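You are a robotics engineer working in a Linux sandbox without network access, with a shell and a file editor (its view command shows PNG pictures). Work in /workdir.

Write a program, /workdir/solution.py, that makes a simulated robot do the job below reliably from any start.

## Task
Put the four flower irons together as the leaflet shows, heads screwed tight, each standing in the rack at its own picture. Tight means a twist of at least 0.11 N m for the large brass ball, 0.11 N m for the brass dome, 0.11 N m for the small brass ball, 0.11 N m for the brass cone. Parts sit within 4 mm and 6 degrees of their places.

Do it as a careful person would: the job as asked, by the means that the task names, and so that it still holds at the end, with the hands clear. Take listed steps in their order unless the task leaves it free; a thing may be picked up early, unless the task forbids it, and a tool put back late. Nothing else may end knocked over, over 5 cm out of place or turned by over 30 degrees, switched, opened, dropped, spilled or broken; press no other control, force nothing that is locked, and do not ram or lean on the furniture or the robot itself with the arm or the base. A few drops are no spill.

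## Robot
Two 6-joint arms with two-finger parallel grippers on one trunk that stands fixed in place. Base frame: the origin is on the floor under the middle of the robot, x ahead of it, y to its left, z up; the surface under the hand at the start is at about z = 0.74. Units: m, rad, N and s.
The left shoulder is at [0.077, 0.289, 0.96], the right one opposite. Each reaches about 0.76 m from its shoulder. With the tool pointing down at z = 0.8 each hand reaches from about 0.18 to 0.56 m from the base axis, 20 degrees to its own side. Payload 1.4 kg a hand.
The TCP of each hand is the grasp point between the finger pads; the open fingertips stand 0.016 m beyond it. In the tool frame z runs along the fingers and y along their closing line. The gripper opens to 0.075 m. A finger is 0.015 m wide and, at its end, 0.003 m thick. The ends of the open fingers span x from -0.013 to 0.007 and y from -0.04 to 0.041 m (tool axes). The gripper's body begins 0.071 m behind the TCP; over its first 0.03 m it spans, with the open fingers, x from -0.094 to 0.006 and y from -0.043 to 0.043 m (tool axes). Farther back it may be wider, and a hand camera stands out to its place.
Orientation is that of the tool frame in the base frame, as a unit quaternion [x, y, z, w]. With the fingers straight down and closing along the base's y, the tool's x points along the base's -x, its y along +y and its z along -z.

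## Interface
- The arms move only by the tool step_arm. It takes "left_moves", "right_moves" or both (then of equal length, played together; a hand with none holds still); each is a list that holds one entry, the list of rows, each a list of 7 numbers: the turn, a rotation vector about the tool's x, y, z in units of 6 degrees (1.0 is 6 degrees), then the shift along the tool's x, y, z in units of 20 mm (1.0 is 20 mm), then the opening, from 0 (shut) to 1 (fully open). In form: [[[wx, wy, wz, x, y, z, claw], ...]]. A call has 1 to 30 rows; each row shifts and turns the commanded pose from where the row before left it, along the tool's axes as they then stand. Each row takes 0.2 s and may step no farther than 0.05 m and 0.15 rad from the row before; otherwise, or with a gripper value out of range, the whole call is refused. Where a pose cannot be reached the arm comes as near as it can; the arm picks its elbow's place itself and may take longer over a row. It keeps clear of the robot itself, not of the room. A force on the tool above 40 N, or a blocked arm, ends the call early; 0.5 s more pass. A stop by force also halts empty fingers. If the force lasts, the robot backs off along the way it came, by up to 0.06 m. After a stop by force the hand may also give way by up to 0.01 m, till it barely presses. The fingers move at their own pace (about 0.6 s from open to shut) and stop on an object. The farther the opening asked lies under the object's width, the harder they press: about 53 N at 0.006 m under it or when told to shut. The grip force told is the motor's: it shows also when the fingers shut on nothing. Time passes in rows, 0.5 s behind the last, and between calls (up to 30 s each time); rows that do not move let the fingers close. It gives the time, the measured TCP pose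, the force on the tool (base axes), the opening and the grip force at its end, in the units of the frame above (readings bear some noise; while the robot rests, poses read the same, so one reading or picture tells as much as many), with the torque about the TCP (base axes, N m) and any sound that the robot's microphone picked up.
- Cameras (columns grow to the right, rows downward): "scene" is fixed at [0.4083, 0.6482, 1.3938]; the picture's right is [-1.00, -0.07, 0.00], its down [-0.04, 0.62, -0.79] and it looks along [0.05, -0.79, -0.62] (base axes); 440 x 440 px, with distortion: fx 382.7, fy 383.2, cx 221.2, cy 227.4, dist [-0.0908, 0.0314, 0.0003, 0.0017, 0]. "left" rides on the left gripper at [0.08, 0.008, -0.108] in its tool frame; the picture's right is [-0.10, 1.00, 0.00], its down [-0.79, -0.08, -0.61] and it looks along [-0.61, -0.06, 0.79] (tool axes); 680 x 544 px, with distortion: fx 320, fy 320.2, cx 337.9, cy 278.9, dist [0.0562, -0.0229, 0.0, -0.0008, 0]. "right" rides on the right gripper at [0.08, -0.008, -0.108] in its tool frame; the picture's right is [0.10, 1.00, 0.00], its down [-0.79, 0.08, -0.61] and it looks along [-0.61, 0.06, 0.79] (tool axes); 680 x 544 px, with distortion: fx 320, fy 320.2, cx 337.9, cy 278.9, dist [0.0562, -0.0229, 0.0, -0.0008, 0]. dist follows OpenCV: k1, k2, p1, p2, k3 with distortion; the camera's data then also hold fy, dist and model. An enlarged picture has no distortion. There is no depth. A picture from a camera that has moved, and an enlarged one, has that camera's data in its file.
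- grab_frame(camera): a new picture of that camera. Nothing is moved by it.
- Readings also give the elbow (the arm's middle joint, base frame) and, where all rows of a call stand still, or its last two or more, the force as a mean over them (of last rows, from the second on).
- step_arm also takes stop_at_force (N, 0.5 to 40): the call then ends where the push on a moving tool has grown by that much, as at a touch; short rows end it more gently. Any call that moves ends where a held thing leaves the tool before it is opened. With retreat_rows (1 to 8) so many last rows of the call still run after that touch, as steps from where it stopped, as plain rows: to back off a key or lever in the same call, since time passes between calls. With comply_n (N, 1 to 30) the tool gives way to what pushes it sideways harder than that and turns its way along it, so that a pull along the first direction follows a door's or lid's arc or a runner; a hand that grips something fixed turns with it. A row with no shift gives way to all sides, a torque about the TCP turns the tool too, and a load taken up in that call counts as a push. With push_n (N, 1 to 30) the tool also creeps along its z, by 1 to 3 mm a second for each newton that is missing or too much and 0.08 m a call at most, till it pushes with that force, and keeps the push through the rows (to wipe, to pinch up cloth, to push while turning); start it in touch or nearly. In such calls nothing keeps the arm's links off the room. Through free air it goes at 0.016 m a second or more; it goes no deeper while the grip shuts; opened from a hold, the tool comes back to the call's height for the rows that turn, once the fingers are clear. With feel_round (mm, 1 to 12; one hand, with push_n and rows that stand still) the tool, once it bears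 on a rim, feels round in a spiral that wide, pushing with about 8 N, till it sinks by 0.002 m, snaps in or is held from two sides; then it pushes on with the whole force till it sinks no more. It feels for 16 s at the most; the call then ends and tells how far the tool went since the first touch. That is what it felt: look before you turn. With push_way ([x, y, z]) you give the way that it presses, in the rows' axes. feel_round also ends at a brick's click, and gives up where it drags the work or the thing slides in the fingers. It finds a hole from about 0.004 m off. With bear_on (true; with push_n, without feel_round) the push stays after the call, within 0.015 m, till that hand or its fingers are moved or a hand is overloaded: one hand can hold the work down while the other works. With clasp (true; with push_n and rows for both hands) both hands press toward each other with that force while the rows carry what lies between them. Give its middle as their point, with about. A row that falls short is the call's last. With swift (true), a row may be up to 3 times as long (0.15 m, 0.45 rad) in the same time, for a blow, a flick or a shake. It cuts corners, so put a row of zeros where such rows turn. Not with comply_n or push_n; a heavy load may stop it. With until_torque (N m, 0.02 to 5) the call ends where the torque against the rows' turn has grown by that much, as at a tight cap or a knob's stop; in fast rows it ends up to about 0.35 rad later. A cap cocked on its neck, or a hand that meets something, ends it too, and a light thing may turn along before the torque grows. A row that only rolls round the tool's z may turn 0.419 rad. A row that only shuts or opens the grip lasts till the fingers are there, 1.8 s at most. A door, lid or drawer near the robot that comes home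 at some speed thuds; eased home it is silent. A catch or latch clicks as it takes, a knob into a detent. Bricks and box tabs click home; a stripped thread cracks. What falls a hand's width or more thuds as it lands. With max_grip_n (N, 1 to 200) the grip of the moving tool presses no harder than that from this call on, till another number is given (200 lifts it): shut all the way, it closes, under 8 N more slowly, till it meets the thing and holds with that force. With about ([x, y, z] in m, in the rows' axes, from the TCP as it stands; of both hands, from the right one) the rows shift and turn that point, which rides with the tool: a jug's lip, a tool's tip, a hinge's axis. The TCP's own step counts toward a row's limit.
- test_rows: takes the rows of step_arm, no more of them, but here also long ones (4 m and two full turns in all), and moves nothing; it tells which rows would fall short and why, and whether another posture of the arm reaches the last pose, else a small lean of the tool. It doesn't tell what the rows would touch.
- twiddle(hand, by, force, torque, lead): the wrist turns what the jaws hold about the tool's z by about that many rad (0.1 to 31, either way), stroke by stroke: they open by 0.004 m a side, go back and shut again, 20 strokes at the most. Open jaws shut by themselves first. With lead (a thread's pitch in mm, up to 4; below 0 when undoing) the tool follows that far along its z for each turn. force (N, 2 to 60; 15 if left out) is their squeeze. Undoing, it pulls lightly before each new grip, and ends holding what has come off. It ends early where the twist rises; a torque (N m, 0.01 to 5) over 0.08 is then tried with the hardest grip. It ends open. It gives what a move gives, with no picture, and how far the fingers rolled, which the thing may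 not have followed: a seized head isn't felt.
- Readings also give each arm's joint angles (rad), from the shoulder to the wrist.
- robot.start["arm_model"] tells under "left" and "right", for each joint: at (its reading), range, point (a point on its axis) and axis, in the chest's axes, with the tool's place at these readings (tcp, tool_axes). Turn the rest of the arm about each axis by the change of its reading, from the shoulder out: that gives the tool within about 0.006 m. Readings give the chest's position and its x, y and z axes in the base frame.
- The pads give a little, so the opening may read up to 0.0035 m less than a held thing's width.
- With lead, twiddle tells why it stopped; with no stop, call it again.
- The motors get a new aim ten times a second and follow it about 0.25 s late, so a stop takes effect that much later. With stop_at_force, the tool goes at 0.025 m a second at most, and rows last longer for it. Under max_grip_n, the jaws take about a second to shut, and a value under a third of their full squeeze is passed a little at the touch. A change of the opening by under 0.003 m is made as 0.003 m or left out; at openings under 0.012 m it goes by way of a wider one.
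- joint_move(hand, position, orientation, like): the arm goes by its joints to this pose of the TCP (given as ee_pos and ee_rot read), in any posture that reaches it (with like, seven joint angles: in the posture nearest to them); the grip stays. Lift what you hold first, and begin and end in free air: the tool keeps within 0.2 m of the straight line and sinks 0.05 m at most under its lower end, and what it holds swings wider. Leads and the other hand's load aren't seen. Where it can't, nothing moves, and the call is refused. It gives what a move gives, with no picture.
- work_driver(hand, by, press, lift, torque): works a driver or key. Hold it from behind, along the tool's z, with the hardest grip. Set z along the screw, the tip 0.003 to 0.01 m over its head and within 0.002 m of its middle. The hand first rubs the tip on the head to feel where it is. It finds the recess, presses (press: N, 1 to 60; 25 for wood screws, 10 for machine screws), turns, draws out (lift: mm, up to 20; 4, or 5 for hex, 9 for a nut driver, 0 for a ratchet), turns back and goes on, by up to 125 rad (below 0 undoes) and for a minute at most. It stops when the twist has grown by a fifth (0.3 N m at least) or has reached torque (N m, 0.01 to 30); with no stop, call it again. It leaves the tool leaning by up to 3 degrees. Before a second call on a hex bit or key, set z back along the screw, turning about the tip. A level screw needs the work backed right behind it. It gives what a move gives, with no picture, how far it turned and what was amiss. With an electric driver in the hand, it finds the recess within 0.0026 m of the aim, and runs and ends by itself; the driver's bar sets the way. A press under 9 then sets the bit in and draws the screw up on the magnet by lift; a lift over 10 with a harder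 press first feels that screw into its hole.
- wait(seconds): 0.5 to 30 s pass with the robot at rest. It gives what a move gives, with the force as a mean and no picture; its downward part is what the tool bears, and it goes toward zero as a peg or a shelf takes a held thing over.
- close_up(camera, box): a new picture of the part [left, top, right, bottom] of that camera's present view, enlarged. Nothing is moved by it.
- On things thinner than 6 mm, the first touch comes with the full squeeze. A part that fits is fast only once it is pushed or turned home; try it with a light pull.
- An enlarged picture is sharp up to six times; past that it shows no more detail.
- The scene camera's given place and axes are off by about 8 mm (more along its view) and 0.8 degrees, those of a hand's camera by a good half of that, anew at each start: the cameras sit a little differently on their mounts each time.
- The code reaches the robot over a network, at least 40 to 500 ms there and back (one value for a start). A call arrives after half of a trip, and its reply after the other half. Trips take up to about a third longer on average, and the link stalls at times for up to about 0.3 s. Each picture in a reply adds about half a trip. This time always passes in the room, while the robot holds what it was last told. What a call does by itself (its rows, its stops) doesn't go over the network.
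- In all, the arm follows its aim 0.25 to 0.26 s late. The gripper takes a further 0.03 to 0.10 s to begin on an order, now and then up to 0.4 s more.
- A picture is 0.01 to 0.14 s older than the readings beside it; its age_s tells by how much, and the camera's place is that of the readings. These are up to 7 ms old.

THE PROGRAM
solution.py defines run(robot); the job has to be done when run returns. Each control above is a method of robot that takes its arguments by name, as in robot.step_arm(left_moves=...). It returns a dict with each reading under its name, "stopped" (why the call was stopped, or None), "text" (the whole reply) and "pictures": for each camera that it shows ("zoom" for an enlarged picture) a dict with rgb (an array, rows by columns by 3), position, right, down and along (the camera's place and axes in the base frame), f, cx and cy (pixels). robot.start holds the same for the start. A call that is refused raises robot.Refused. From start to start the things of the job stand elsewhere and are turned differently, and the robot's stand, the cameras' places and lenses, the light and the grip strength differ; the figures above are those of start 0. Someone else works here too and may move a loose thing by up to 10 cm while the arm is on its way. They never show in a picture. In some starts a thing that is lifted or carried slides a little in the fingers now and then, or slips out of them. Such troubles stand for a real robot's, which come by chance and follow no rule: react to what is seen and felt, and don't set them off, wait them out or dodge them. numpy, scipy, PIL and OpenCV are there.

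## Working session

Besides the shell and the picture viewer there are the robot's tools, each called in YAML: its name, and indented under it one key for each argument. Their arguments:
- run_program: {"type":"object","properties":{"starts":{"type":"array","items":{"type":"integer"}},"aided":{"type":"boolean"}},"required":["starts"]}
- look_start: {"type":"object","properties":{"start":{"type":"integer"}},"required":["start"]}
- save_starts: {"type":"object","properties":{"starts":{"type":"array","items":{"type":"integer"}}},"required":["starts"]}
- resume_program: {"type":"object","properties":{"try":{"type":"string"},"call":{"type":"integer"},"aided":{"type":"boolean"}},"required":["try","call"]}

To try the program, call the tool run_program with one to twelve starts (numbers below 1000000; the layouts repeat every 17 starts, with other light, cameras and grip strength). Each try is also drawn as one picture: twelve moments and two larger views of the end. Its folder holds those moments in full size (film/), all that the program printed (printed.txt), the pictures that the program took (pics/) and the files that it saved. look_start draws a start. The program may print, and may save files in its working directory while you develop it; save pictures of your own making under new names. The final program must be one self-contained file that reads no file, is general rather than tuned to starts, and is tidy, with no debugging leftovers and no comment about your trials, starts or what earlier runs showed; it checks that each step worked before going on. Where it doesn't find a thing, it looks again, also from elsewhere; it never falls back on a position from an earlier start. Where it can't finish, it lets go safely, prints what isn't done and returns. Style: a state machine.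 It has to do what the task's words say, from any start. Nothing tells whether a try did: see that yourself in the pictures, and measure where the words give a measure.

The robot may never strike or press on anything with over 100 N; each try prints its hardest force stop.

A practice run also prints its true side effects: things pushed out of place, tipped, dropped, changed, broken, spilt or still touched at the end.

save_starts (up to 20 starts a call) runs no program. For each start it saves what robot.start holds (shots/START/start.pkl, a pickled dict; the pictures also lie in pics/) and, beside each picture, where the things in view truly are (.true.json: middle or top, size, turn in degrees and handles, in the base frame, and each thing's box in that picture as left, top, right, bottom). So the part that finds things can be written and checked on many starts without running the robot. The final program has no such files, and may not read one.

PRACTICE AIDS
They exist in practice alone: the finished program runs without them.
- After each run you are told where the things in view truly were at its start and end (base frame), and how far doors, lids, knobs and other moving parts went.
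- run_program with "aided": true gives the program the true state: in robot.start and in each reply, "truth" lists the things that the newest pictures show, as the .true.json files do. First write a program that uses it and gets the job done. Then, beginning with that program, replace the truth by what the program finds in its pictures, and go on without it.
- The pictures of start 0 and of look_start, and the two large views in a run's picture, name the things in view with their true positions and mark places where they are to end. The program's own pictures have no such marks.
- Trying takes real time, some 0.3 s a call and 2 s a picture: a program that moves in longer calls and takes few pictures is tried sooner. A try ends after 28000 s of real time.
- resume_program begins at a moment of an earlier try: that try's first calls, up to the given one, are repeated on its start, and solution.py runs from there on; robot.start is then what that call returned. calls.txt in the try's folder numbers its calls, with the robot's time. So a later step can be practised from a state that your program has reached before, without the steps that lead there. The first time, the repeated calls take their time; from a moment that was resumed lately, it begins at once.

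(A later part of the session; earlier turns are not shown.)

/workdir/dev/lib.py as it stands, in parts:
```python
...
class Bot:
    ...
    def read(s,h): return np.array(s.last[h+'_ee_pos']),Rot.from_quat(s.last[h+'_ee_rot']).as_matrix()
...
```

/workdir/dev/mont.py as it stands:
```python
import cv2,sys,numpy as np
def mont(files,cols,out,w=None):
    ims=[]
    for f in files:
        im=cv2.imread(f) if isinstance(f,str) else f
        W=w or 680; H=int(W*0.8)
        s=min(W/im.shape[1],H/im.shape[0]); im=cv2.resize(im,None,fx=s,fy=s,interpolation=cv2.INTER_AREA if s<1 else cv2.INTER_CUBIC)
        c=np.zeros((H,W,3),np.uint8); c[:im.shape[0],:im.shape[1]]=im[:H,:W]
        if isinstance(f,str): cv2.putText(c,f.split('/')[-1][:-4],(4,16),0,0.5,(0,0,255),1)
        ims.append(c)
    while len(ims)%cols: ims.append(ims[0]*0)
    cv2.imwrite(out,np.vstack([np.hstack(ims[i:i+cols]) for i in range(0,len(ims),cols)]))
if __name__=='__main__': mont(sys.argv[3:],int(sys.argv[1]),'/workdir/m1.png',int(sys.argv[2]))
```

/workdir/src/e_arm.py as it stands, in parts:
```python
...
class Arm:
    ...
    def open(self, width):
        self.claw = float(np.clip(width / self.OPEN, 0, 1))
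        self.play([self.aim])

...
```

run_program:
  starts: [34,36,37,39,47,48,50,38]

```text
start 34: the program ran to its end; ended at 2152 s after 1190 calls; force stops 0; side effects: none; picture: runs/037_start34/film.png
truly, at the start (base frame, m): iron rack middle [0.597, -0.013, 0.764], turned -89.0 degrees; iron handle middle [0.459, 0.218, 0.757], turned -102.0 degrees; heat guard middle [0.338, -0.24, 0.757], turned 10.0 degrees; iron handle middle [0.448, 0.164, 0.757], turned -102.0 degrees; heat guard middle [0.622, -0.266, 0.757], turned -33.0 degrees; iron handle middle [0.438, 0.113, 0.757], turned -102.0 degrees; heat guard middle [0.601, -0.37, 0.757], turned 88.0 degrees; iron handle middle [0.427, 0.059, 0.757], turned -102.0 degrees; heat guard middle [0.493, -0.368, 0.757], turned 124.0 degrees; large brass ball middle [0.434, -0.181, 0.762], turned 20.0 degrees; brass dome middle [0.505, -0.037, 0.755], turned 98.0 degrees; small brass ball middle [0.349, -0.168, 0.749], turned 114.0 degrees; brass cone middle [0.4, -0.013, 0.749], turned -152.0 degrees; handle rest middle [0.422, 0.143, 0.745], turned -102.0 degrees; peg board middle [0.435, -0.178, 0.748], turned -84.0 degrees; stem sleeve middle [0.364, 0.35, 0.759], turned -90.0 degrees
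truly, at the end (base frame, m): iron rack middle [0.597, -0.013, 0.764], turned -89.0 degrees; iron handle middle [0.599, -0.118, 0.822], turned -144.0 degrees; heat guard middle [0.596, 0.092, 0.869], turned 45.0 degrees; iron handle middle [0.598, -0.048, 0.822], turned -90.0 degrees; heat guard middle [0.599, -0.117, 0.869], turned 1.0 degrees; iron handle middle [0.597, 0.022, 0.822], turned -91.0 degrees; heat guard middle [0.597, 0.022, 0.869], turned 145.0 degrees; iron handle middle [0.596, 0.092, 0.822], turned -146.0 degrees; heat guard middle [0.599, -0.049, 0.869], turned 168.0 degrees; large brass ball middle [0.596, 0.092, 0.907], turned 138.0 degrees; brass dome middle [0.597, 0.022, 0.901], turned 94.0 degrees; small brass ball middle [0.598, -0.048, 0.901], turned 180.0 degrees; brass cone middle [0.599, -0.117, 0.907], turned -167.0 degrees; stem sleeve middle [0.364, 0.35, 0.759], turned -90.0 degrees; flower heart middle [0.364, 0.4, 0.756], turned -90.0 degrees; calyx middle [0.364, 0.45, 0.754], turned -90.0 degrees
All four irons stand in the rack.

start 36: the program ran to its end; ended at 2184 s after 1181 calls; force stops 0; side effects: none; picture: runs/037_start36/film.png
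truly, at the start (base frame, m): iron rack middle [0.6, -0.061, 0.764], turned -99.0 degrees; iron handle middle [0.449, 0.218, 0.757], turned -96.0 degrees; heat guard middle [0.328, -0.191, 0.757], turned -119.0 degrees; iron handle middle [0.443, 0.163, 0.757], turned -96.0 degrees; heat guard middle [0.321, 0.048, 0.757], turned -167.0 degrees; iron handle middle [0.438, 0.112, 0.757], turned -96.0 degrees; heat guard middle [0.378, -0.043, 0.757], turned 42.0 degrees; iron handle middle [0.433, 0.057, 0.757], turned -96.0 degrees; heat guard middle [0.564, -0.284, 0.757], turned -65.0 degrees; large brass ball middle [0.383, -0.11, 0.754], turned 135.0 degrees; brass dome middle [0.529, -0.44, 0.755], turned -28.0 degrees; small brass ball middle [0.37, -0.217, 0.749], turned -161.0 degrees; brass cone middle [0.455, -0.004, 0.749], turned -17.0 degrees; calyx middle [0.364, 0.45, 0.754], turned -90.0 degrees; flower heart middle [0.364, 0.4, 0.756], turned -90.0 degrees; stem sleeve middle [0.364, 0.5, 0.759], turned -90.0 degrees
truly, at the end (base frame, m): iron rack middle [0.6, -0.061, 0.764], turned -99.0 degrees; iron handle middle [0.583, -0.164, 0.822], turned -140.0 degrees; heat guard middle [0.617, 0.043, 0.869], turned -63.0 degrees; iron handle middle [0.595, -0.096, 0.822], turned -145.0 degrees; heat guard middle [0.596, -0.097, 0.869], turned 136.0 degrees; iron handle middle [0.606, -0.026, 0.822], turned -159.0 degrees; heat guard middle [0.583, -0.165, 0.869], turned 37.0 degrees; iron handle middle [0.617, 0.043, 0.822], turned -140.0 degrees; heat guard middle [0.607, -0.026, 0.869], turned -33.0 degrees; large brass ball middle [0.617, 0.043, 0.907], turned 170.0 degrees; brass dome middle [0.606, -0.026, 0.901], turned 7.0 degrees;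 small brass ball middle [0.595, -0.096, 0.901], turned 139.0 degrees; brass cone middle [0.583, -0.164, 0.907], turned 166.0 degrees; flower heart middle [0.364, 0.4, 0.756], turned -90.0 degrees; calyx middle [0.364, 0.45, 0.754], turned -90.0 degrees; small parts board middle [0.364, 0.475, 0.747], turned -90.0 degrees
guard for the brass cone: the guard is no longer where it lay
All four irons stand in the rack.

start 37: the program ran to its end; ended at 2156 s after 1166 calls; force stops 0; side effects: none; picture: runs/037_start37/film.png
truly, at the start (base frame, m): iron rack middle [0.563, -0.016, 0.764], turned -86.0 degrees; iron handle middle [0.377, 0.276, 0.757], turned -76.0 degrees; heat guard middle [0.411, 0.02, 0.757], turned -171.0 degrees; iron handle middle [0.39, 0.223, 0.757], turned -76.0 degrees; heat guard middle [0.267, 0.128, 0.757], turned -63.0 degrees; iron handle middle [0.403, 0.173, 0.757], turned -76.0 degrees; heat guard middle [0.308, -0.354, 0.757], turned -25.0 degrees; iron handle middle [0.416, 0.119, 0.757], turned -76.0 degrees; heat guard middle [0.548, -0.217, 0.757], turned 147.0 degrees; large brass ball middle [0.471, -0.07, 0.754], turned 70.0 degrees; brass dome middle [0.318, -0.284, 0.755], turned -65.0 degrees; small brass ball middle [0.282, -0.178, 0.749], turned -158.0 degrees; brass cone middle [0.294, -0.04, 0.749], turned 43.0 degrees; peg board middle [0.418, -0.16, 0.748], turned -90.0 degrees; handle rest middle [0.376, 0.193, 0.745], turned -76.0 degrees; stem sleeve middle [0.314, 0.4, 0.759], turned -90.0 degrees
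truly, at the end (base frame, m): iron rack middle [0.563, -0.016, 0.764], turned -86.0 degrees; iron handle middle [0.566, -0.051, 0.822], turned -119.0 degrees; iron handle middle [0.569, -0.122, 0.822], turned -143.0 degrees; heat guard middle [0.566, -0.051, 0.869], turned -92.0 degrees; iron handle middle [0.561, 0.018, 0.822], turned -104.0 degrees; heat guard middle [0.569, -0.121, 0.869], turned 47.0 degrees; iron handle middle [0.556, 0.088, 0.822], turned 174.0 degrees; heat guard middle [0.562, 0.018, 0.869], turned 162.0 degrees; brass dome middle [0.561, 0.019, 0.901], turned -83.0 degrees; small brass ball middle [0.566, -0.051, 0.901], turned -144.0 degrees; brass cone middle [0.569, -0.122, 0.907], turned 130.0 degrees; stem sleeve middle [0.314, 0.4, 0.759], turned -90.0 degrees; flower heart middle [0.314, 0.45, 0.756], turned -90.0 degrees; calyx middle [0.314, 0.5, 0.754], turned -90.0 degrees; leaf sprig middle [0.393, 0.455, 0.746], turned -90.0 degrees; small parts board middle [0.314, 0.525, 0.747], turned -90.0 degrees
All four irons stand in the rack.

start 39: the program ran to its end; ended at 2907 s after 1559 calls; force stops 0; side effects: none; picture: runs/037_start39/film.png
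truly, at the start (base frame, m): iron rack middle [0.546, 0.019, 0.764], turned -96.0 degrees; iron handle middle [0.379, 0.261, 0.757], turned -90.0 degrees; heat guard middle [0.322, -0.009, 0.757], turned -101.0 degrees; iron handle middle [0.379, 0.206, 0.757], turned -90.0 degrees; heat guard middle [0.306, -0.152, 0.757], turned -71.0 degrees; iron handle middle [0.379, 0.154, 0.757], turned -90.0 degrees; heat guard middle [0.328, -0.265, 0.757], turned 95.0 degrees; iron handle middle [0.379, 0.099, 0.757], turned -90.0 degrees; heat guard middle [0.264, -0.038, 0.757], turned 162.0 degrees; large brass ball middle [0.393, 0.008, 0.754], turned -175.0 degrees; brass dome middle [0.299, -0.096, 0.755], turned 32.0 degrees; small brass ball middle [0.41, -0.18, 0.757], turned -146.0 degrees; brass cone middle [0.586, -0.216, 0.749], turned 179.0 degrees; peg board middle [0.409, -0.163, 0.748], turned -94.0 degrees; handle rest middle [0.358, 0.18, 0.745], turned -90.0 degrees; stem sleeve middle [0.314, 0.4, 0.759], turned -90.0 degrees
truly, at the end (base frame, m): iron rack middle [0.546, 0.019, 0.764], turned -96.0 degrees; iron handle middle [0.534, -0.085, 0.822], turned -131.0 degrees; heat guard middle [0.551, 0.054, 0.869], turned -97.0 degrees; iron handle middle [0.542, -0.016, 0.822], turned -118.0 degrees; heat guard middle [0.556, 0.123, 0.869], turned -16.0 degrees; iron handle middle [0.55, 0.054, 0.822], turned -111.0 degrees; heat guard middle [0.542, -0.017, 0.869], turned 127.0 degrees; iron handle middle [0.556, 0.124, 0.822], turned -137.0 degrees; heat guard middle [0.534, -0.086, 0.869], turned 100.0 degrees; large brass ball middle [0.556, 0.124, 0.907], turned 166.0 degrees; brass dome middle [0.55, 0.054, 0.901], turned 62.0 degrees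; small brass ball middle [0.542, -0.016, 0.901], turned -163.0 degrees; brass cone middle [0.534, -0.085, 0.907], turned 128.0 degrees; stem sleeve middle [0.314, 0.4, 0.759], turned -90.0 degrees; leaf sprig middle [0.393, 0.455, 0.746], turned -90.0 degrees; small parts board middle [0.314, 0.525, 0.747], turned -90.0 degrees
guard for the small brass ball: the fingers do not get round the guard
setting the brass cone on: the left camera finds no view
setting the brass cone on: the right hand cannot reach there
All four irons stand in the rack.

start 47: the program ran to its end; ended at 2638 s after 1264 calls; force stops 0; side effects: none; picture: runs/037_start47/film.png
truly, at the start (base frame, m): iron rack middle [0.6, -0.061, 0.764], turned -87.0 degrees; iron handle middle [0.452, 0.255, 0.757], turned -91.0 degrees; heat guard middle [0.409, -0.235, 0.757], turned 93.0 degrees; iron handle middle [0.451, 0.2, 0.757], turned -91.0 degrees; heat guard middle [0.424, -0.001, 0.757], turned 164.0 degrees; iron handle middle [0.45, 0.148, 0.757], turned -91.0 degrees; heat guard middle [0.399, -0.361, 0.757], turned 144.0 degrees; iron handle middle [0.448, 0.093, 0.757], turned -91.0 degrees; heat guard middle [0.379, -0.288, 0.757], turned 7.0 degrees; large brass ball middle [0.494, -0.03, 0.754], turned -165.0 degrees; brass dome middle [0.636, -0.303, 0.755], turned -110.0 degrees; small brass ball middle [0.321, 0.014, 0.749], turned 173.0 degrees; brass cone middle [0.39, -0.168, 0.749], turned 147.0 degrees; peg board middle [0.468, -0.21, 0.748], turned -90.0 degrees; handle rest middle [0.429, 0.175, 0.745], turned -91.0 degrees; stem sleeve middle [0.364, 0.35, 0.759], turned -90.0 degrees
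truly, at the end (base frame, m): iron rack middle [0.6, -0.061, 0.764], turned -87.0 degrees; iron handle middle [0.606, -0.166, 0.822], turned -153.0 degrees; heat guard middle [0.599, -0.026, 0.869], turned 131.0 degrees; iron handle middle [0.601, -0.095, 0.822], turned -139.0 degrees; heat guard middle [0.596, 0.044, 0.869], turned 177.0 degrees; iron handle middle [0.598, -0.026, 0.822], turned -105.0 degrees; heat guard middle [0.602, -0.095, 0.869], turned -174.0 degrees; iron handle middle [0.595, 0.044, 0.822], turned -104.0 degrees; heat guard middle [0.605, -0.165, 0.869], turned 15.0 degrees; large brass ball middle [0.595, 0.044, 0.907], turned 175.0 degrees; brass dome middle [0.598, -0.026, 0.901], turned -101.0 degrees; small brass ball middle [0.601, -0.095, 0.901], turned 158.0 degrees; brass cone middle [0.606, -0.166, 0.907], turned 166.0 degrees; stem sleeve middle [0.364, 0.35, 0.759], turned -90.0 degrees; flower heart middle [0.364, 0.4, 0.756], turned -90.0 degrees; calyx middle [0.364, 0.45, 0.754], turned -90.0 degrees
All four irons stand in the rack.

start 48: the program ran to its end; ended at 2139 s after 1195 calls; force stops 0; side effects: none; picture: runs/037_start48/film.png
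truly, at the start (base frame, m): iron rack middle [0.552, -0.066, 0.764], turned 92.0 degrees; iron handle middle [0.389, 0.225, 0.757], turned -94.0 degrees; heat guard middle [0.44, -0.076, 0.757], turned -144.0 degrees; iron handle middle [0.385, 0.171, 0.757], turned -94.0 degrees; heat guard middle [0.365, -0.439, 0.757], turned -91.0 degrees; iron handle middle [0.381, 0.119, 0.757], turned -94.0 degrees; heat guard middle [0.317, -0.173, 0.757], turned 113.0 degrees; iron handle middle [0.377, 0.064, 0.757], turned -94.0 degrees; heat guard middle [0.599, -0.362, 0.757], turned -71.0 degrees; large brass ball middle [0.473, -0.422, 0.754], turned 90.0 degrees; brass dome middle [0.278, -0.266, 0.755], turned 69.0 degrees; small brass ball middle [0.283, -0.034, 0.749], turned -57.0 degrees; brass cone middle [0.611, -0.303, 0.749], turned -75.0 degrees; peg board middle [0.418, -0.26, 0.748], turned -90.0 degrees; handle rest middle [0.362, 0.146, 0.745], turned -94.0 degrees; stem sleeve middle [0.314, 0.3, 0.759], turned -90.0 degrees
truly, at the end (base frame, m): iron rack middle [0.552, -0.066, 0.764], turned 92.0 degrees; iron handle middle [0.555, -0.17, 0.822], turned -146.0 degrees; heat guard middle [0.554, -0.101, 0.869], turned -154.0 degrees; iron handle middle [0.554, -0.101, 0.822], turned -120.0 degrees; heat guard middle [0.556, -0.171, 0.869], turned -48.0 degrees; iron handle middle [0.55, -0.031, 0.822], turned -141.0 degrees; heat guard middle [0.548, 0.039, 0.869], turned 149.0 degrees; iron handle middle [0.548, 0.039, 0.822], turned -175.0 degrees; heat guard middle [0.551, -0.031, 0.869], turned -77.0 degrees; large brass ball middle [0.555, -0.17, 0.907], turned 174.0 degrees; brass dome middle [0.554, -0.101, 0.901], turned 21.0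 degrees; small brass ball middle [0.55, -0.031, 0.901], turned 178.0 degrees; brass cone middle [0.548, 0.039, 0.907], turned 174.0 degrees; flower heart middle [0.314, 0.35, 0.756], turned -90.0 degrees; stem sleeve middle [0.314, 0.3, 0.759], turned -90.0 degrees; calyx middle [0.314, 0.4, 0.754], turned -90.0 degrees
All four irons stand in the rack.

start 50: the program ran to its end; ended at 2006 s after 1179 calls; force stops 0; side effects: none; picture: runs/037_start50/film.png
truly, at the start (base frame, m): iron rack middle [0.561, 0.003, 0.764], turned -93.0 degrees; iron handle middle [0.357, 0.301, 0.757], turned -85.0 degrees; heat guard middle [0.377, -0.334, 0.757], turned -176.0 degrees; iron handle middle [0.362, 0.246, 0.757], turned -85.0 degrees; heat guard middle [0.302, -0.263, 0.757], turned -39.0 degrees; iron handle middle [0.367, 0.194, 0.757], turned -85.0 degrees; heat guard middle [0.341, 0.028, 0.757], turned -122.0 degrees; iron handle middle [0.372, 0.14, 0.757], turned -85.0 degrees; heat guard middle [0.362, -0.048, 0.757], turned -89.0 degrees; large brass ball middle [0.531, -0.312, 0.754], turned 3.0 degrees; brass dome middle [0.527, -0.191, 0.755], turned 36.0 degrees; small brass ball middle [0.4, 0.021, 0.749], turned -73.0 degrees; brass cone middle [0.338, -0.159, 0.749], turned -178.0 degrees; handle rest middle [0.343, 0.218, 0.745], turned -85.0 degrees; peg board middle [0.418, -0.16, 0.748], turned -90.0 degrees; stem sleeve middle [0.314, 0.4, 0.759], turned -90.0 degrees
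truly, at the end (base frame, m): iron rack middle [0.561, 0.003, 0.764], turned -93.0 degrees; iron handle middle [0.556, -0.102, 0.822], turned -123.0 degrees; heat guard middle [0.556, -0.103, 0.869], turned -136.0 degrees; iron handle middle [0.559, -0.032, 0.822], turned -116.0 degrees; heat guard middle [0.563, 0.037, 0.869], turned 37.0 degrees; iron handle middle [0.562, 0.038, 0.822], turned -110.0 degrees; heat guard middle [0.559, -0.033, 0.869], turned -150.0 degrees; iron handle middle [0.566, 0.107, 0.822], turned -107.0 degrees; heat guard middle [0.566, 0.108, 0.869], turned -74.0 degrees; large brass ball middle [0.566, 0.107, 0.907], turned -175.0 degrees; brass dome middle [0.562, 0.038, 0.901], turned 78.0 degrees; small brass ball middle [0.559, -0.032, 0.901], turned 110.0 degrees; brass cone middle [0.556, -0.102, 0.907], turned 147.0 degrees; stem sleeve middle [0.314, 0.4, 0.759], turned -90.0 degrees; flower heart middle [0.314, 0.45, 0.756], turned -90.0 degrees; leaf sprig middle [0.393, 0.455, 0.746], turned -90.0 degrees
All four irons stand in the rack.

start 38: the program ran to its end; ended at 2308 s after 1280 calls; force stops 0; side effects: none; picture: runs/037_start38/film.png
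truly, at the start (base frame, m): iron rack middle [0.561, 0.019, 0.764], turned -89.0 degrees; iron handle middle [0.379, 0.311, 0.757], turned -90.0 degrees; heat guard middle [0.481, 0.16, 0.757], turned 179.0 degrees; iron handle middle [0.379, 0.256, 0.757], turned -90.0 degrees; heat guard middle [0.276, 0.232, 0.757], turned 79.0 degrees; iron handle middle [0.379, 0.204, 0.757], turned -90.0 degrees; heat guard middle [0.34, -0.104, 0.757], turned -177.0 degrees; iron handle middle [0.379, 0.149, 0.757], turned -90.0 degrees; heat guard middle [0.295, -0.28, 0.757], turned 15.0 degrees; large brass ball middle [0.528, 0.243, 0.754], turned -31.0 degrees; brass dome middle [0.488, -0.107, 0.754], turned -41.0 degrees; small brass ball middle [0.421, 0.035, 0.749], turned -95.0 degrees; brass cone middle [0.572, -0.291, 0.749], turned -57.0 degrees; peg board middle [0.418, -0.11, 0.748], turned -90.0 degrees; handle rest middle [0.358, 0.23, 0.745], turned -90.0 degrees; stem sleeve middle [0.314, 0.45, 0.759], turned -90.0 degrees
truly, at the end (base frame, m): iron rack middle [0.561, 0.019, 0.764], turned -89.0 degrees; iron handle middle [0.561, -0.016, 0.822], turned -107.0 degrees; heat guard middle [0.561, 0.054, 0.869], turned -168.0 degrees; iron handle middle [0.562, -0.087, 0.822], turned -138.0 degrees; heat guard middle [0.56, 0.125, 0.869], turned 132.0 degrees; iron handle middle [0.56, 0.054, 0.822], turned -111.0 degrees; heat guard middle [0.562, -0.086, 0.869], turned 164.0 degrees; iron handle middle [0.56, 0.124, 0.822], turned -82.0 degrees; heat guard middle [0.562, -0.017, 0.869], turned 58.0 degrees; large brass ball middle [0.56, 0.124, 0.907], turned 67.0 degrees; brass dome middle [0.56, 0.054, 0.901], turned 86.0 degrees; small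 brass ball middle [0.561, -0.016, 0.901], turned 169.0 degrees; brass cone middle [0.562, -0.087, 0.907], turned 147.0 degrees; stem sleeve middle [0.314, 0.45, 0.759], turned -90.0 degrees; flower heart middle [0.314, 0.5, 0.756], turned -90.0 degrees; handle rest middle [0.358, 0.23, 0.745], turned -90.0 degrees
guard for the small brass ball: the guard is no longer where it lay
setting the brass dome on: the brass dome is no longer where it lay
All four irons stand in the rack.
```

View /workdir/runs/037_start37/film.png

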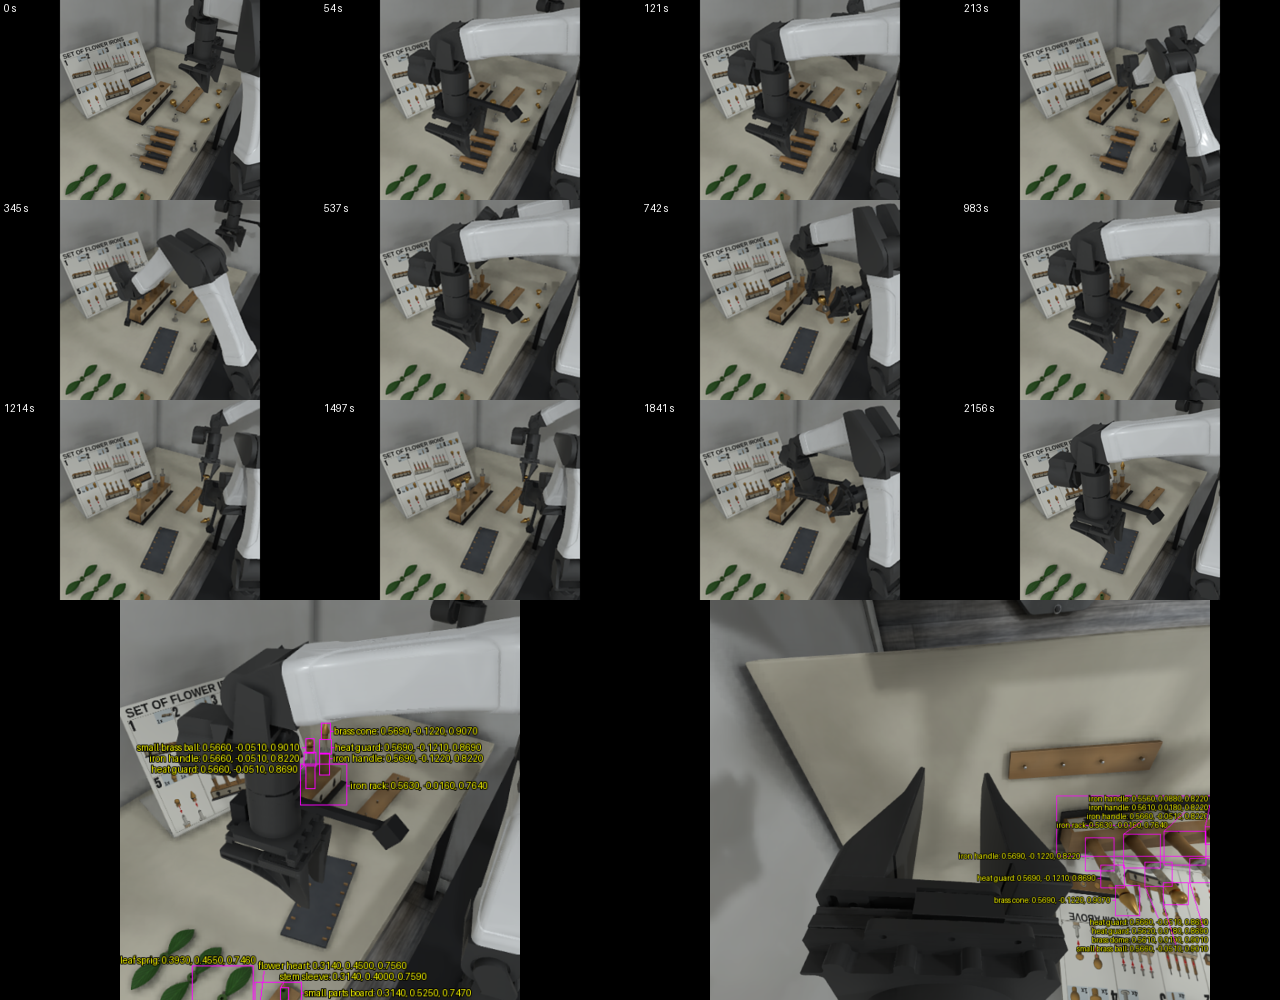

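```bash
cd /workdir; ls runs/037_start37 runs/037_start37/film; ls runs/037_start37/pics | tail -8; tail -5 runs/037_start37/calls.txt | cut -c1-300
```

```text
runs/037_start37:
calls.txt
film
film.png
pics
printed.txt
solution.py

runs/037_start37/film:
00_0s.png
01_54s.png
02_121s.png
03_213s.png
04_345s.png
05_537s.png
06_742s.png
07_983s.png
08_1214s.png
09_1497s.png
10_1841s.png
11_2156s.png
992_zoom.json
992_zoom.png
993_zoom.json
993_zoom.png
998_zoom.json
998_zoom.png
999_zoom.json
999_zoom.png
1162 2147.4 s close_up
1163 2151.4 s step_arm
1164 2151.6 s close_up
1165 2151.9 s close_up
1166 2155.8 s step_arm
```

```bash
cd /workdir; ls runs/037_start37/pics/*.png | sort -t/ -k4 -n | tail -22 | tr '\n' ' '; python3 dev/mont.py 5 300 $(ls runs/037_start37/pics/*.png | sort -t/ -k4 -n | tail -20)
```

```text
runs/037_start37/pics/1200_zoom.png runs/037_start37/pics/1204_right.png runs/037_start37/pics/1205_zoom.png runs/037_start37/pics/1206_zoom.png runs/037_start37/pics/1207_zoom.png runs/037_start37/pics/1208_zoom.png runs/037_start37/pics/1209_zoom.png runs/037_start37/pics/1211_zoom.png runs/037_start37/pics/1213_zoom.png runs/037_start37/pics/1214_zoom.png runs/037_start37/pics/1215_zoom.png runs/037_start37/pics/1216_zoom.png runs/037_start37/pics/1218_zoom.png runs/037_start37/pics/1219_zoom.png runs/037_start37/pics/1220_zoom.png runs/037_start37/pics/1221_zoom.png runs/037_start37/pics/1222_zoom.png runs/037_start37/pics/1224_zoom.png runs/037_start37/pics/1225_zoom.png runs/037_start37/pics/1227_zoom.png runs/037_start37/pics/1230_zoom.png runs/037_start37/pics/1231_zoom.png 
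```

View /workdir/m1.png

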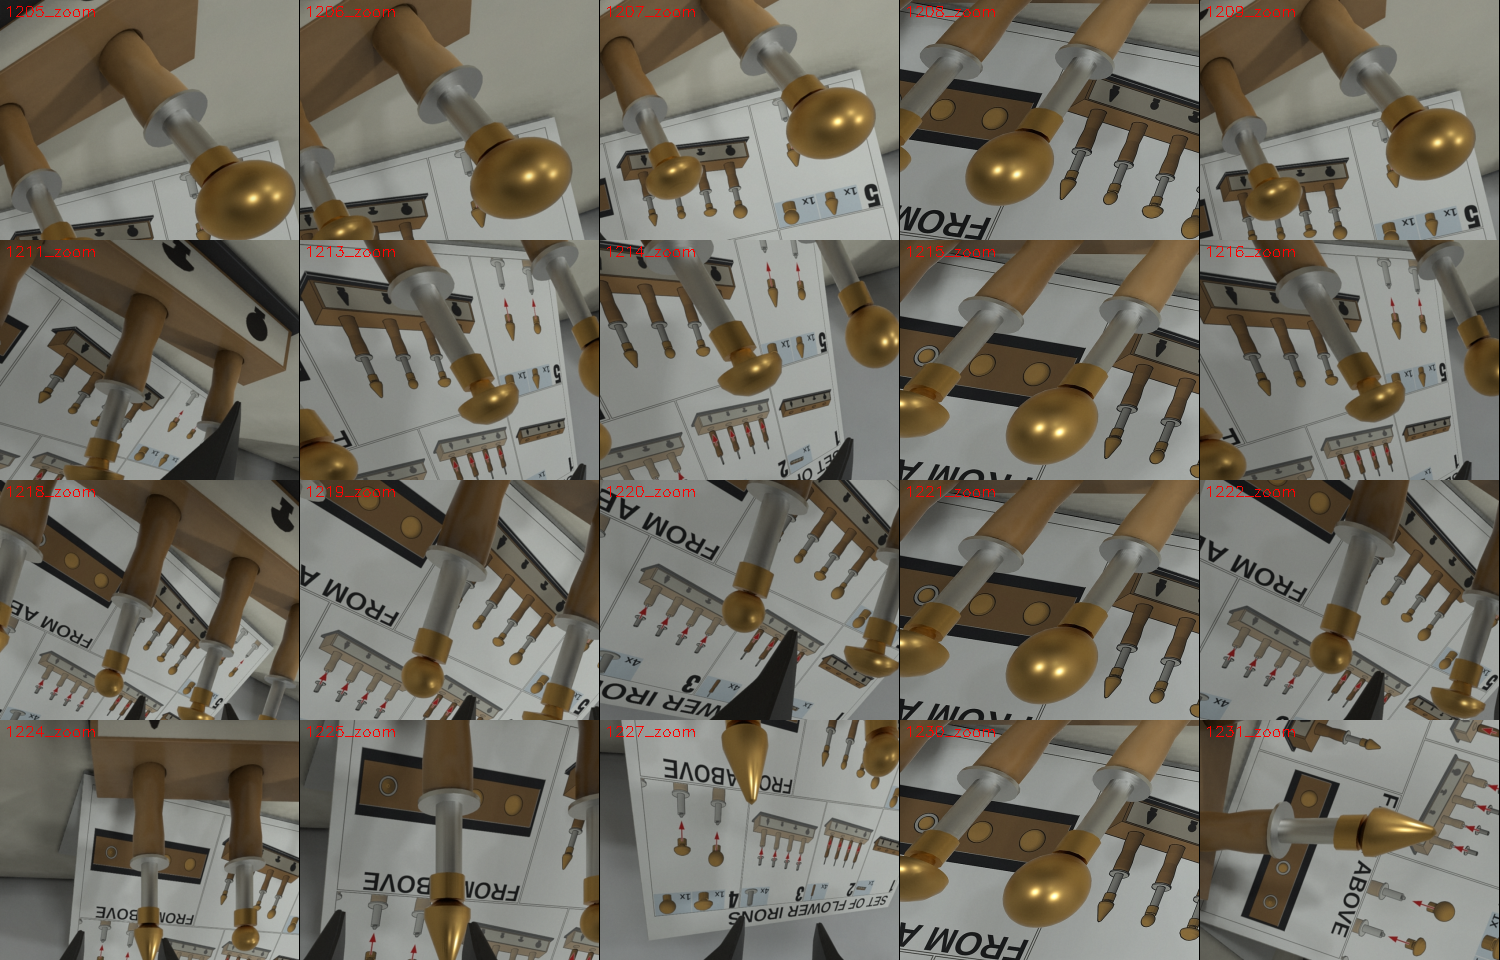

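```bash
cd /workdir; python3 dev/mont.py 5 300 $(ls runs/037_start48/pics/*.png | sort -t/ -k4 -n | tail -24 | head -15) $(ls runs/037_start48/pics/*.png | sort -t/ -k4 -n | sed -n '4,40p' | awk 'NR%4==0' | head -5); cat runs/037_start39/printed.txt; grep -v "close_up\|step_arm\|wait" runs/037_start39/calls.txt | tail -30 | tr '\n' ';'
```

```text
guard for the small brass ball: the fingers do not get round the guard
setting the brass cone on: the left camera finds no view
setting the brass cone on: the right hand cannot reach there
All four irons stand in the rack.
16 33.2 s grab_frame;18 37.1 s grab_frame;20 41.8 s grab_frame;22 45.9 s grab_frame;25 53.0 s grab_frame;27 57.3 s grab_frame;29 62.8 s grab_frame;31 66.5 s grab_frame;33 71.0 s grab_frame;35 76.1 s grab_frame;37 79.4 s grab_frame;39 85.2 s grab_frame;41 88.8 s grab_frame;43 93.1 s grab_frame;66 117.0 s grab_frame;77 127.4 s grab_frame;85 137.4 s grab_frame;93 144.7 s grab_frame;96 151.6 s grab_frame;98 155.6 s grab_frame;100 158.9 s grab_frame;102 162.9 s grab_frame;104 168.3 s grab_frame;107 176.0 s grab_frame;109 179.7 s grab_frame;111 183.7 s grab_frame;334 574.9 s grab_frame;1094 2043.4 s grab_frame;1139 2113.3 s grab_frame;1529 2862.7 s grab_frame;
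```

View /workdir/m1.png

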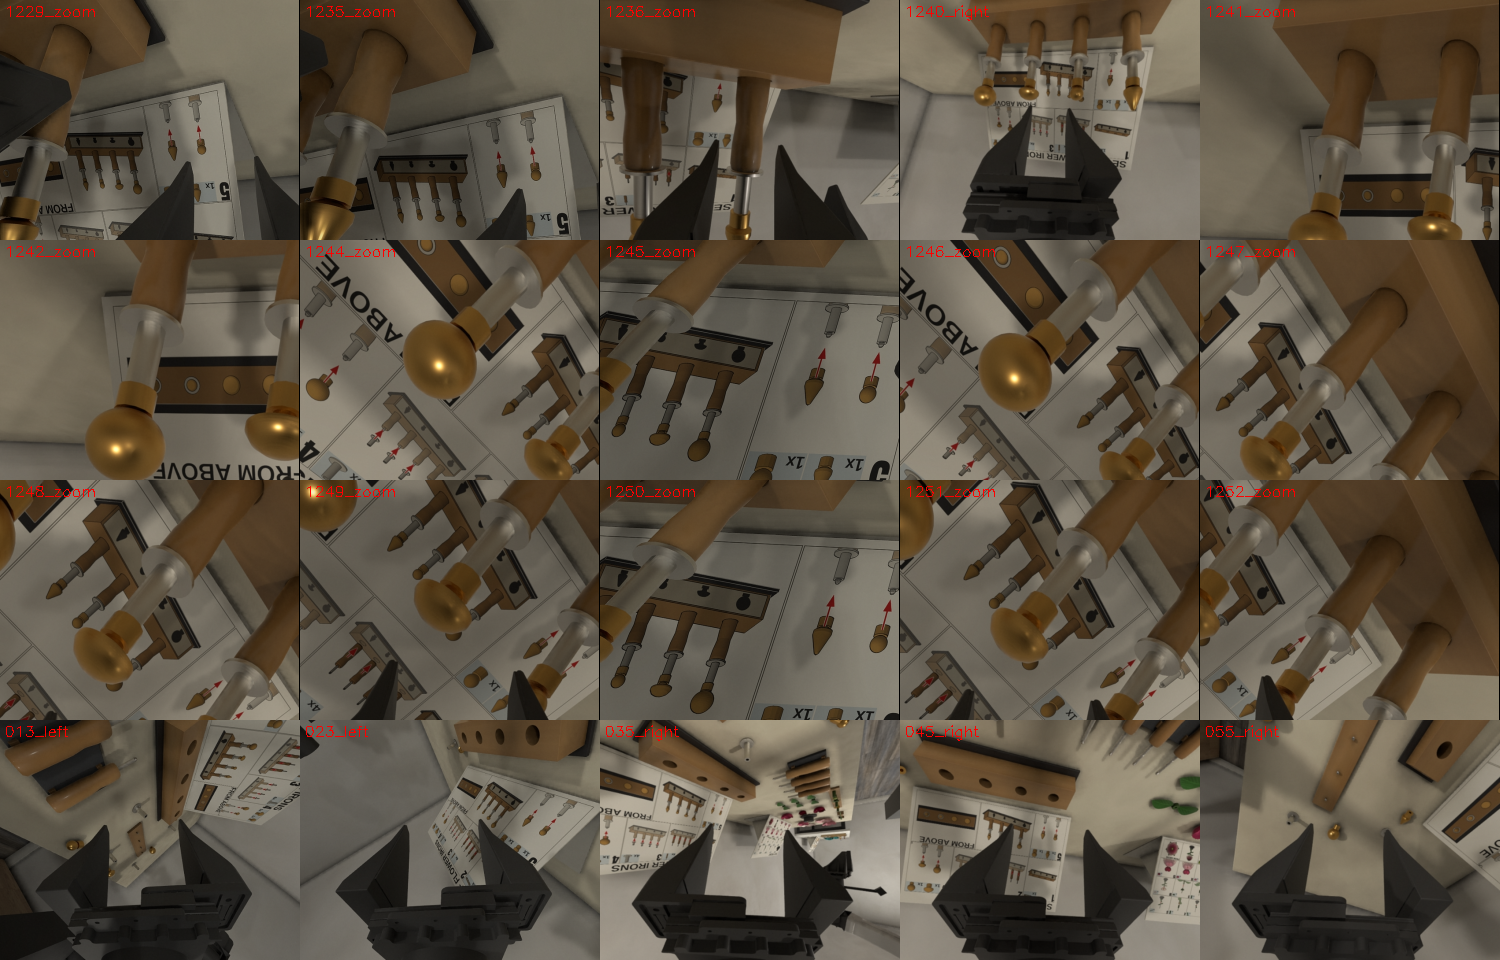

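look_start:
  start: 48

```text
time_s: 0.0
left_ee_pos: [0.2704, 0.0432, 0.9746]
left_ee_rot: [0.002, 1.0, 0.0, 0.003]
left_force: [-0.6, 0.3, -0.1]
left_torque: [0.01, -0.02, 0.02]
left_grip_width: 0.075
left_gripper_force: 0.1
left_joint angles: [0.792, 0.34, 0.0, 1.445, 1.351, 1.576, 0.789]
left_elbow: [0.136, 0.2229, 1.209]
right_ee_pos: [0.3439, -0.2405, 0.9735]
right_ee_rot: [0.001, 1.0, 0.002, 0.0]
right_force: [0.7, -0.2, -0.6]
right_torque: [0.01, -0.03, -0.02]
right_grip_width: 0.075
right_gripper_force: 0.0
right_joint angles: [0.178, 0.232, 0.0, 1.592, 1.316, 1.567, 0.18]
right_elbow: [0.1391, -0.2859, 1.2172]
chest position: [0.0, -0.0, 0.9601]
chest axes: [[1.0, 0.0, 0.0], [0.0, 1.0, 0.0], [0.0, 0.0, 1.0]]
pictures: runs/038_start48/pics/000_scene.png, runs/038_start48/pics/000_right.png, runs/038_start48/pics/000_left.png
```

```bash
cd /workdir; ls runs/038_start48/pics; python3 dev/mont.py 2 760 runs/038_start48/pics/000_scene.png runs/038_start48/pics/000_right.png
```

```text
000_left.json
000_left.png
000_right.json
000_right.png
000_scene.json
000_scene.png
```

View /workdir/m1.png

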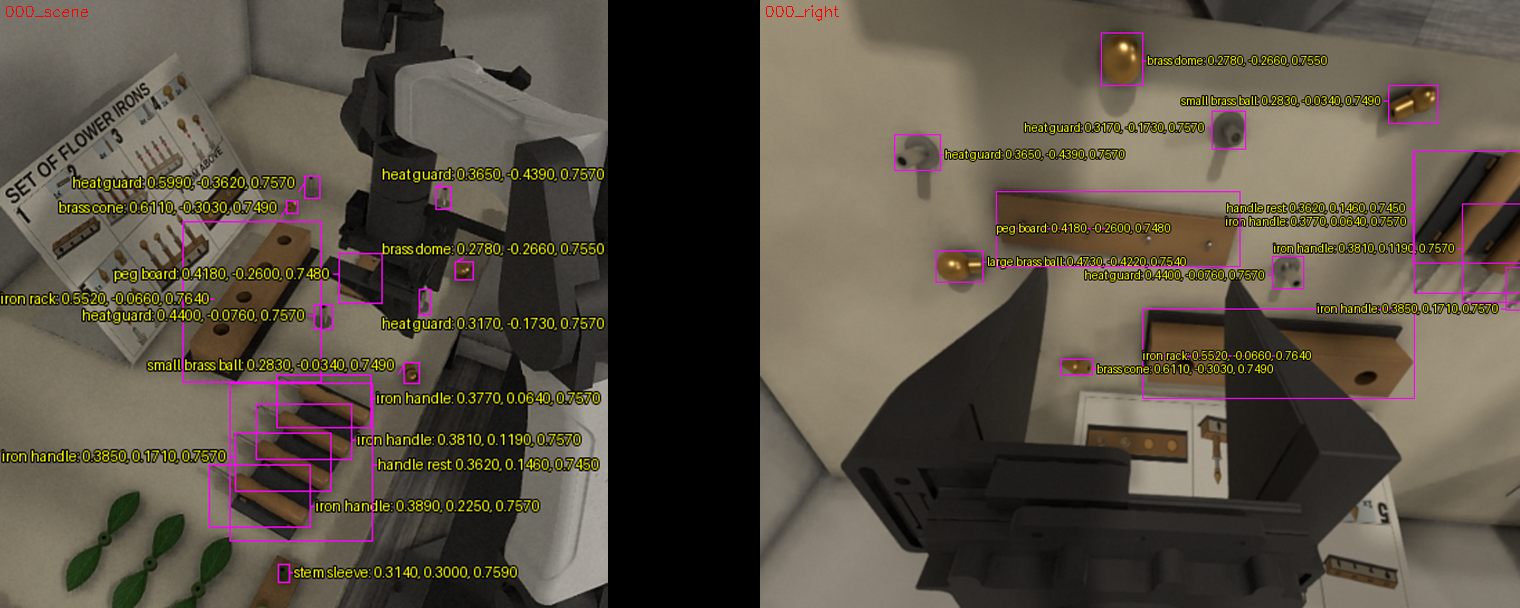

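```bash
cd /workdir; cat > /tmp/c.py <<'EOF'
import glob,os,re
best={}
for d in sorted(glob.glob('/workdir/runs/03[3-7]_start*')):
    s=int(d.split('start')[1]); p=open(d+'/printed.txt').read() if os.path.exists(d+'/printed.txt') else ''
    if 'All four' in p: best[s%17]=d
out=[]
for k in sorted(best):
    fs=sorted([f for f in glob.glob(best[k]+'/pics/*.png') if 'zoom' not in f and 'scene' not in f],key=lambda f:int(os.path.basename(f).split('_')[0]))
    out.append(fs[-1])
import sys; print(' '.join(out)); print(sorted(best),file=sys.stderr)
EOF
python3 dev/mont.py 5 340 $(python3 /tmp/c.py)
```

```text
[0, 1, 2, 3, 4, 5, 6, 7, 8, 9, 10, 11, 12, 13, 14, 15, 16]
```

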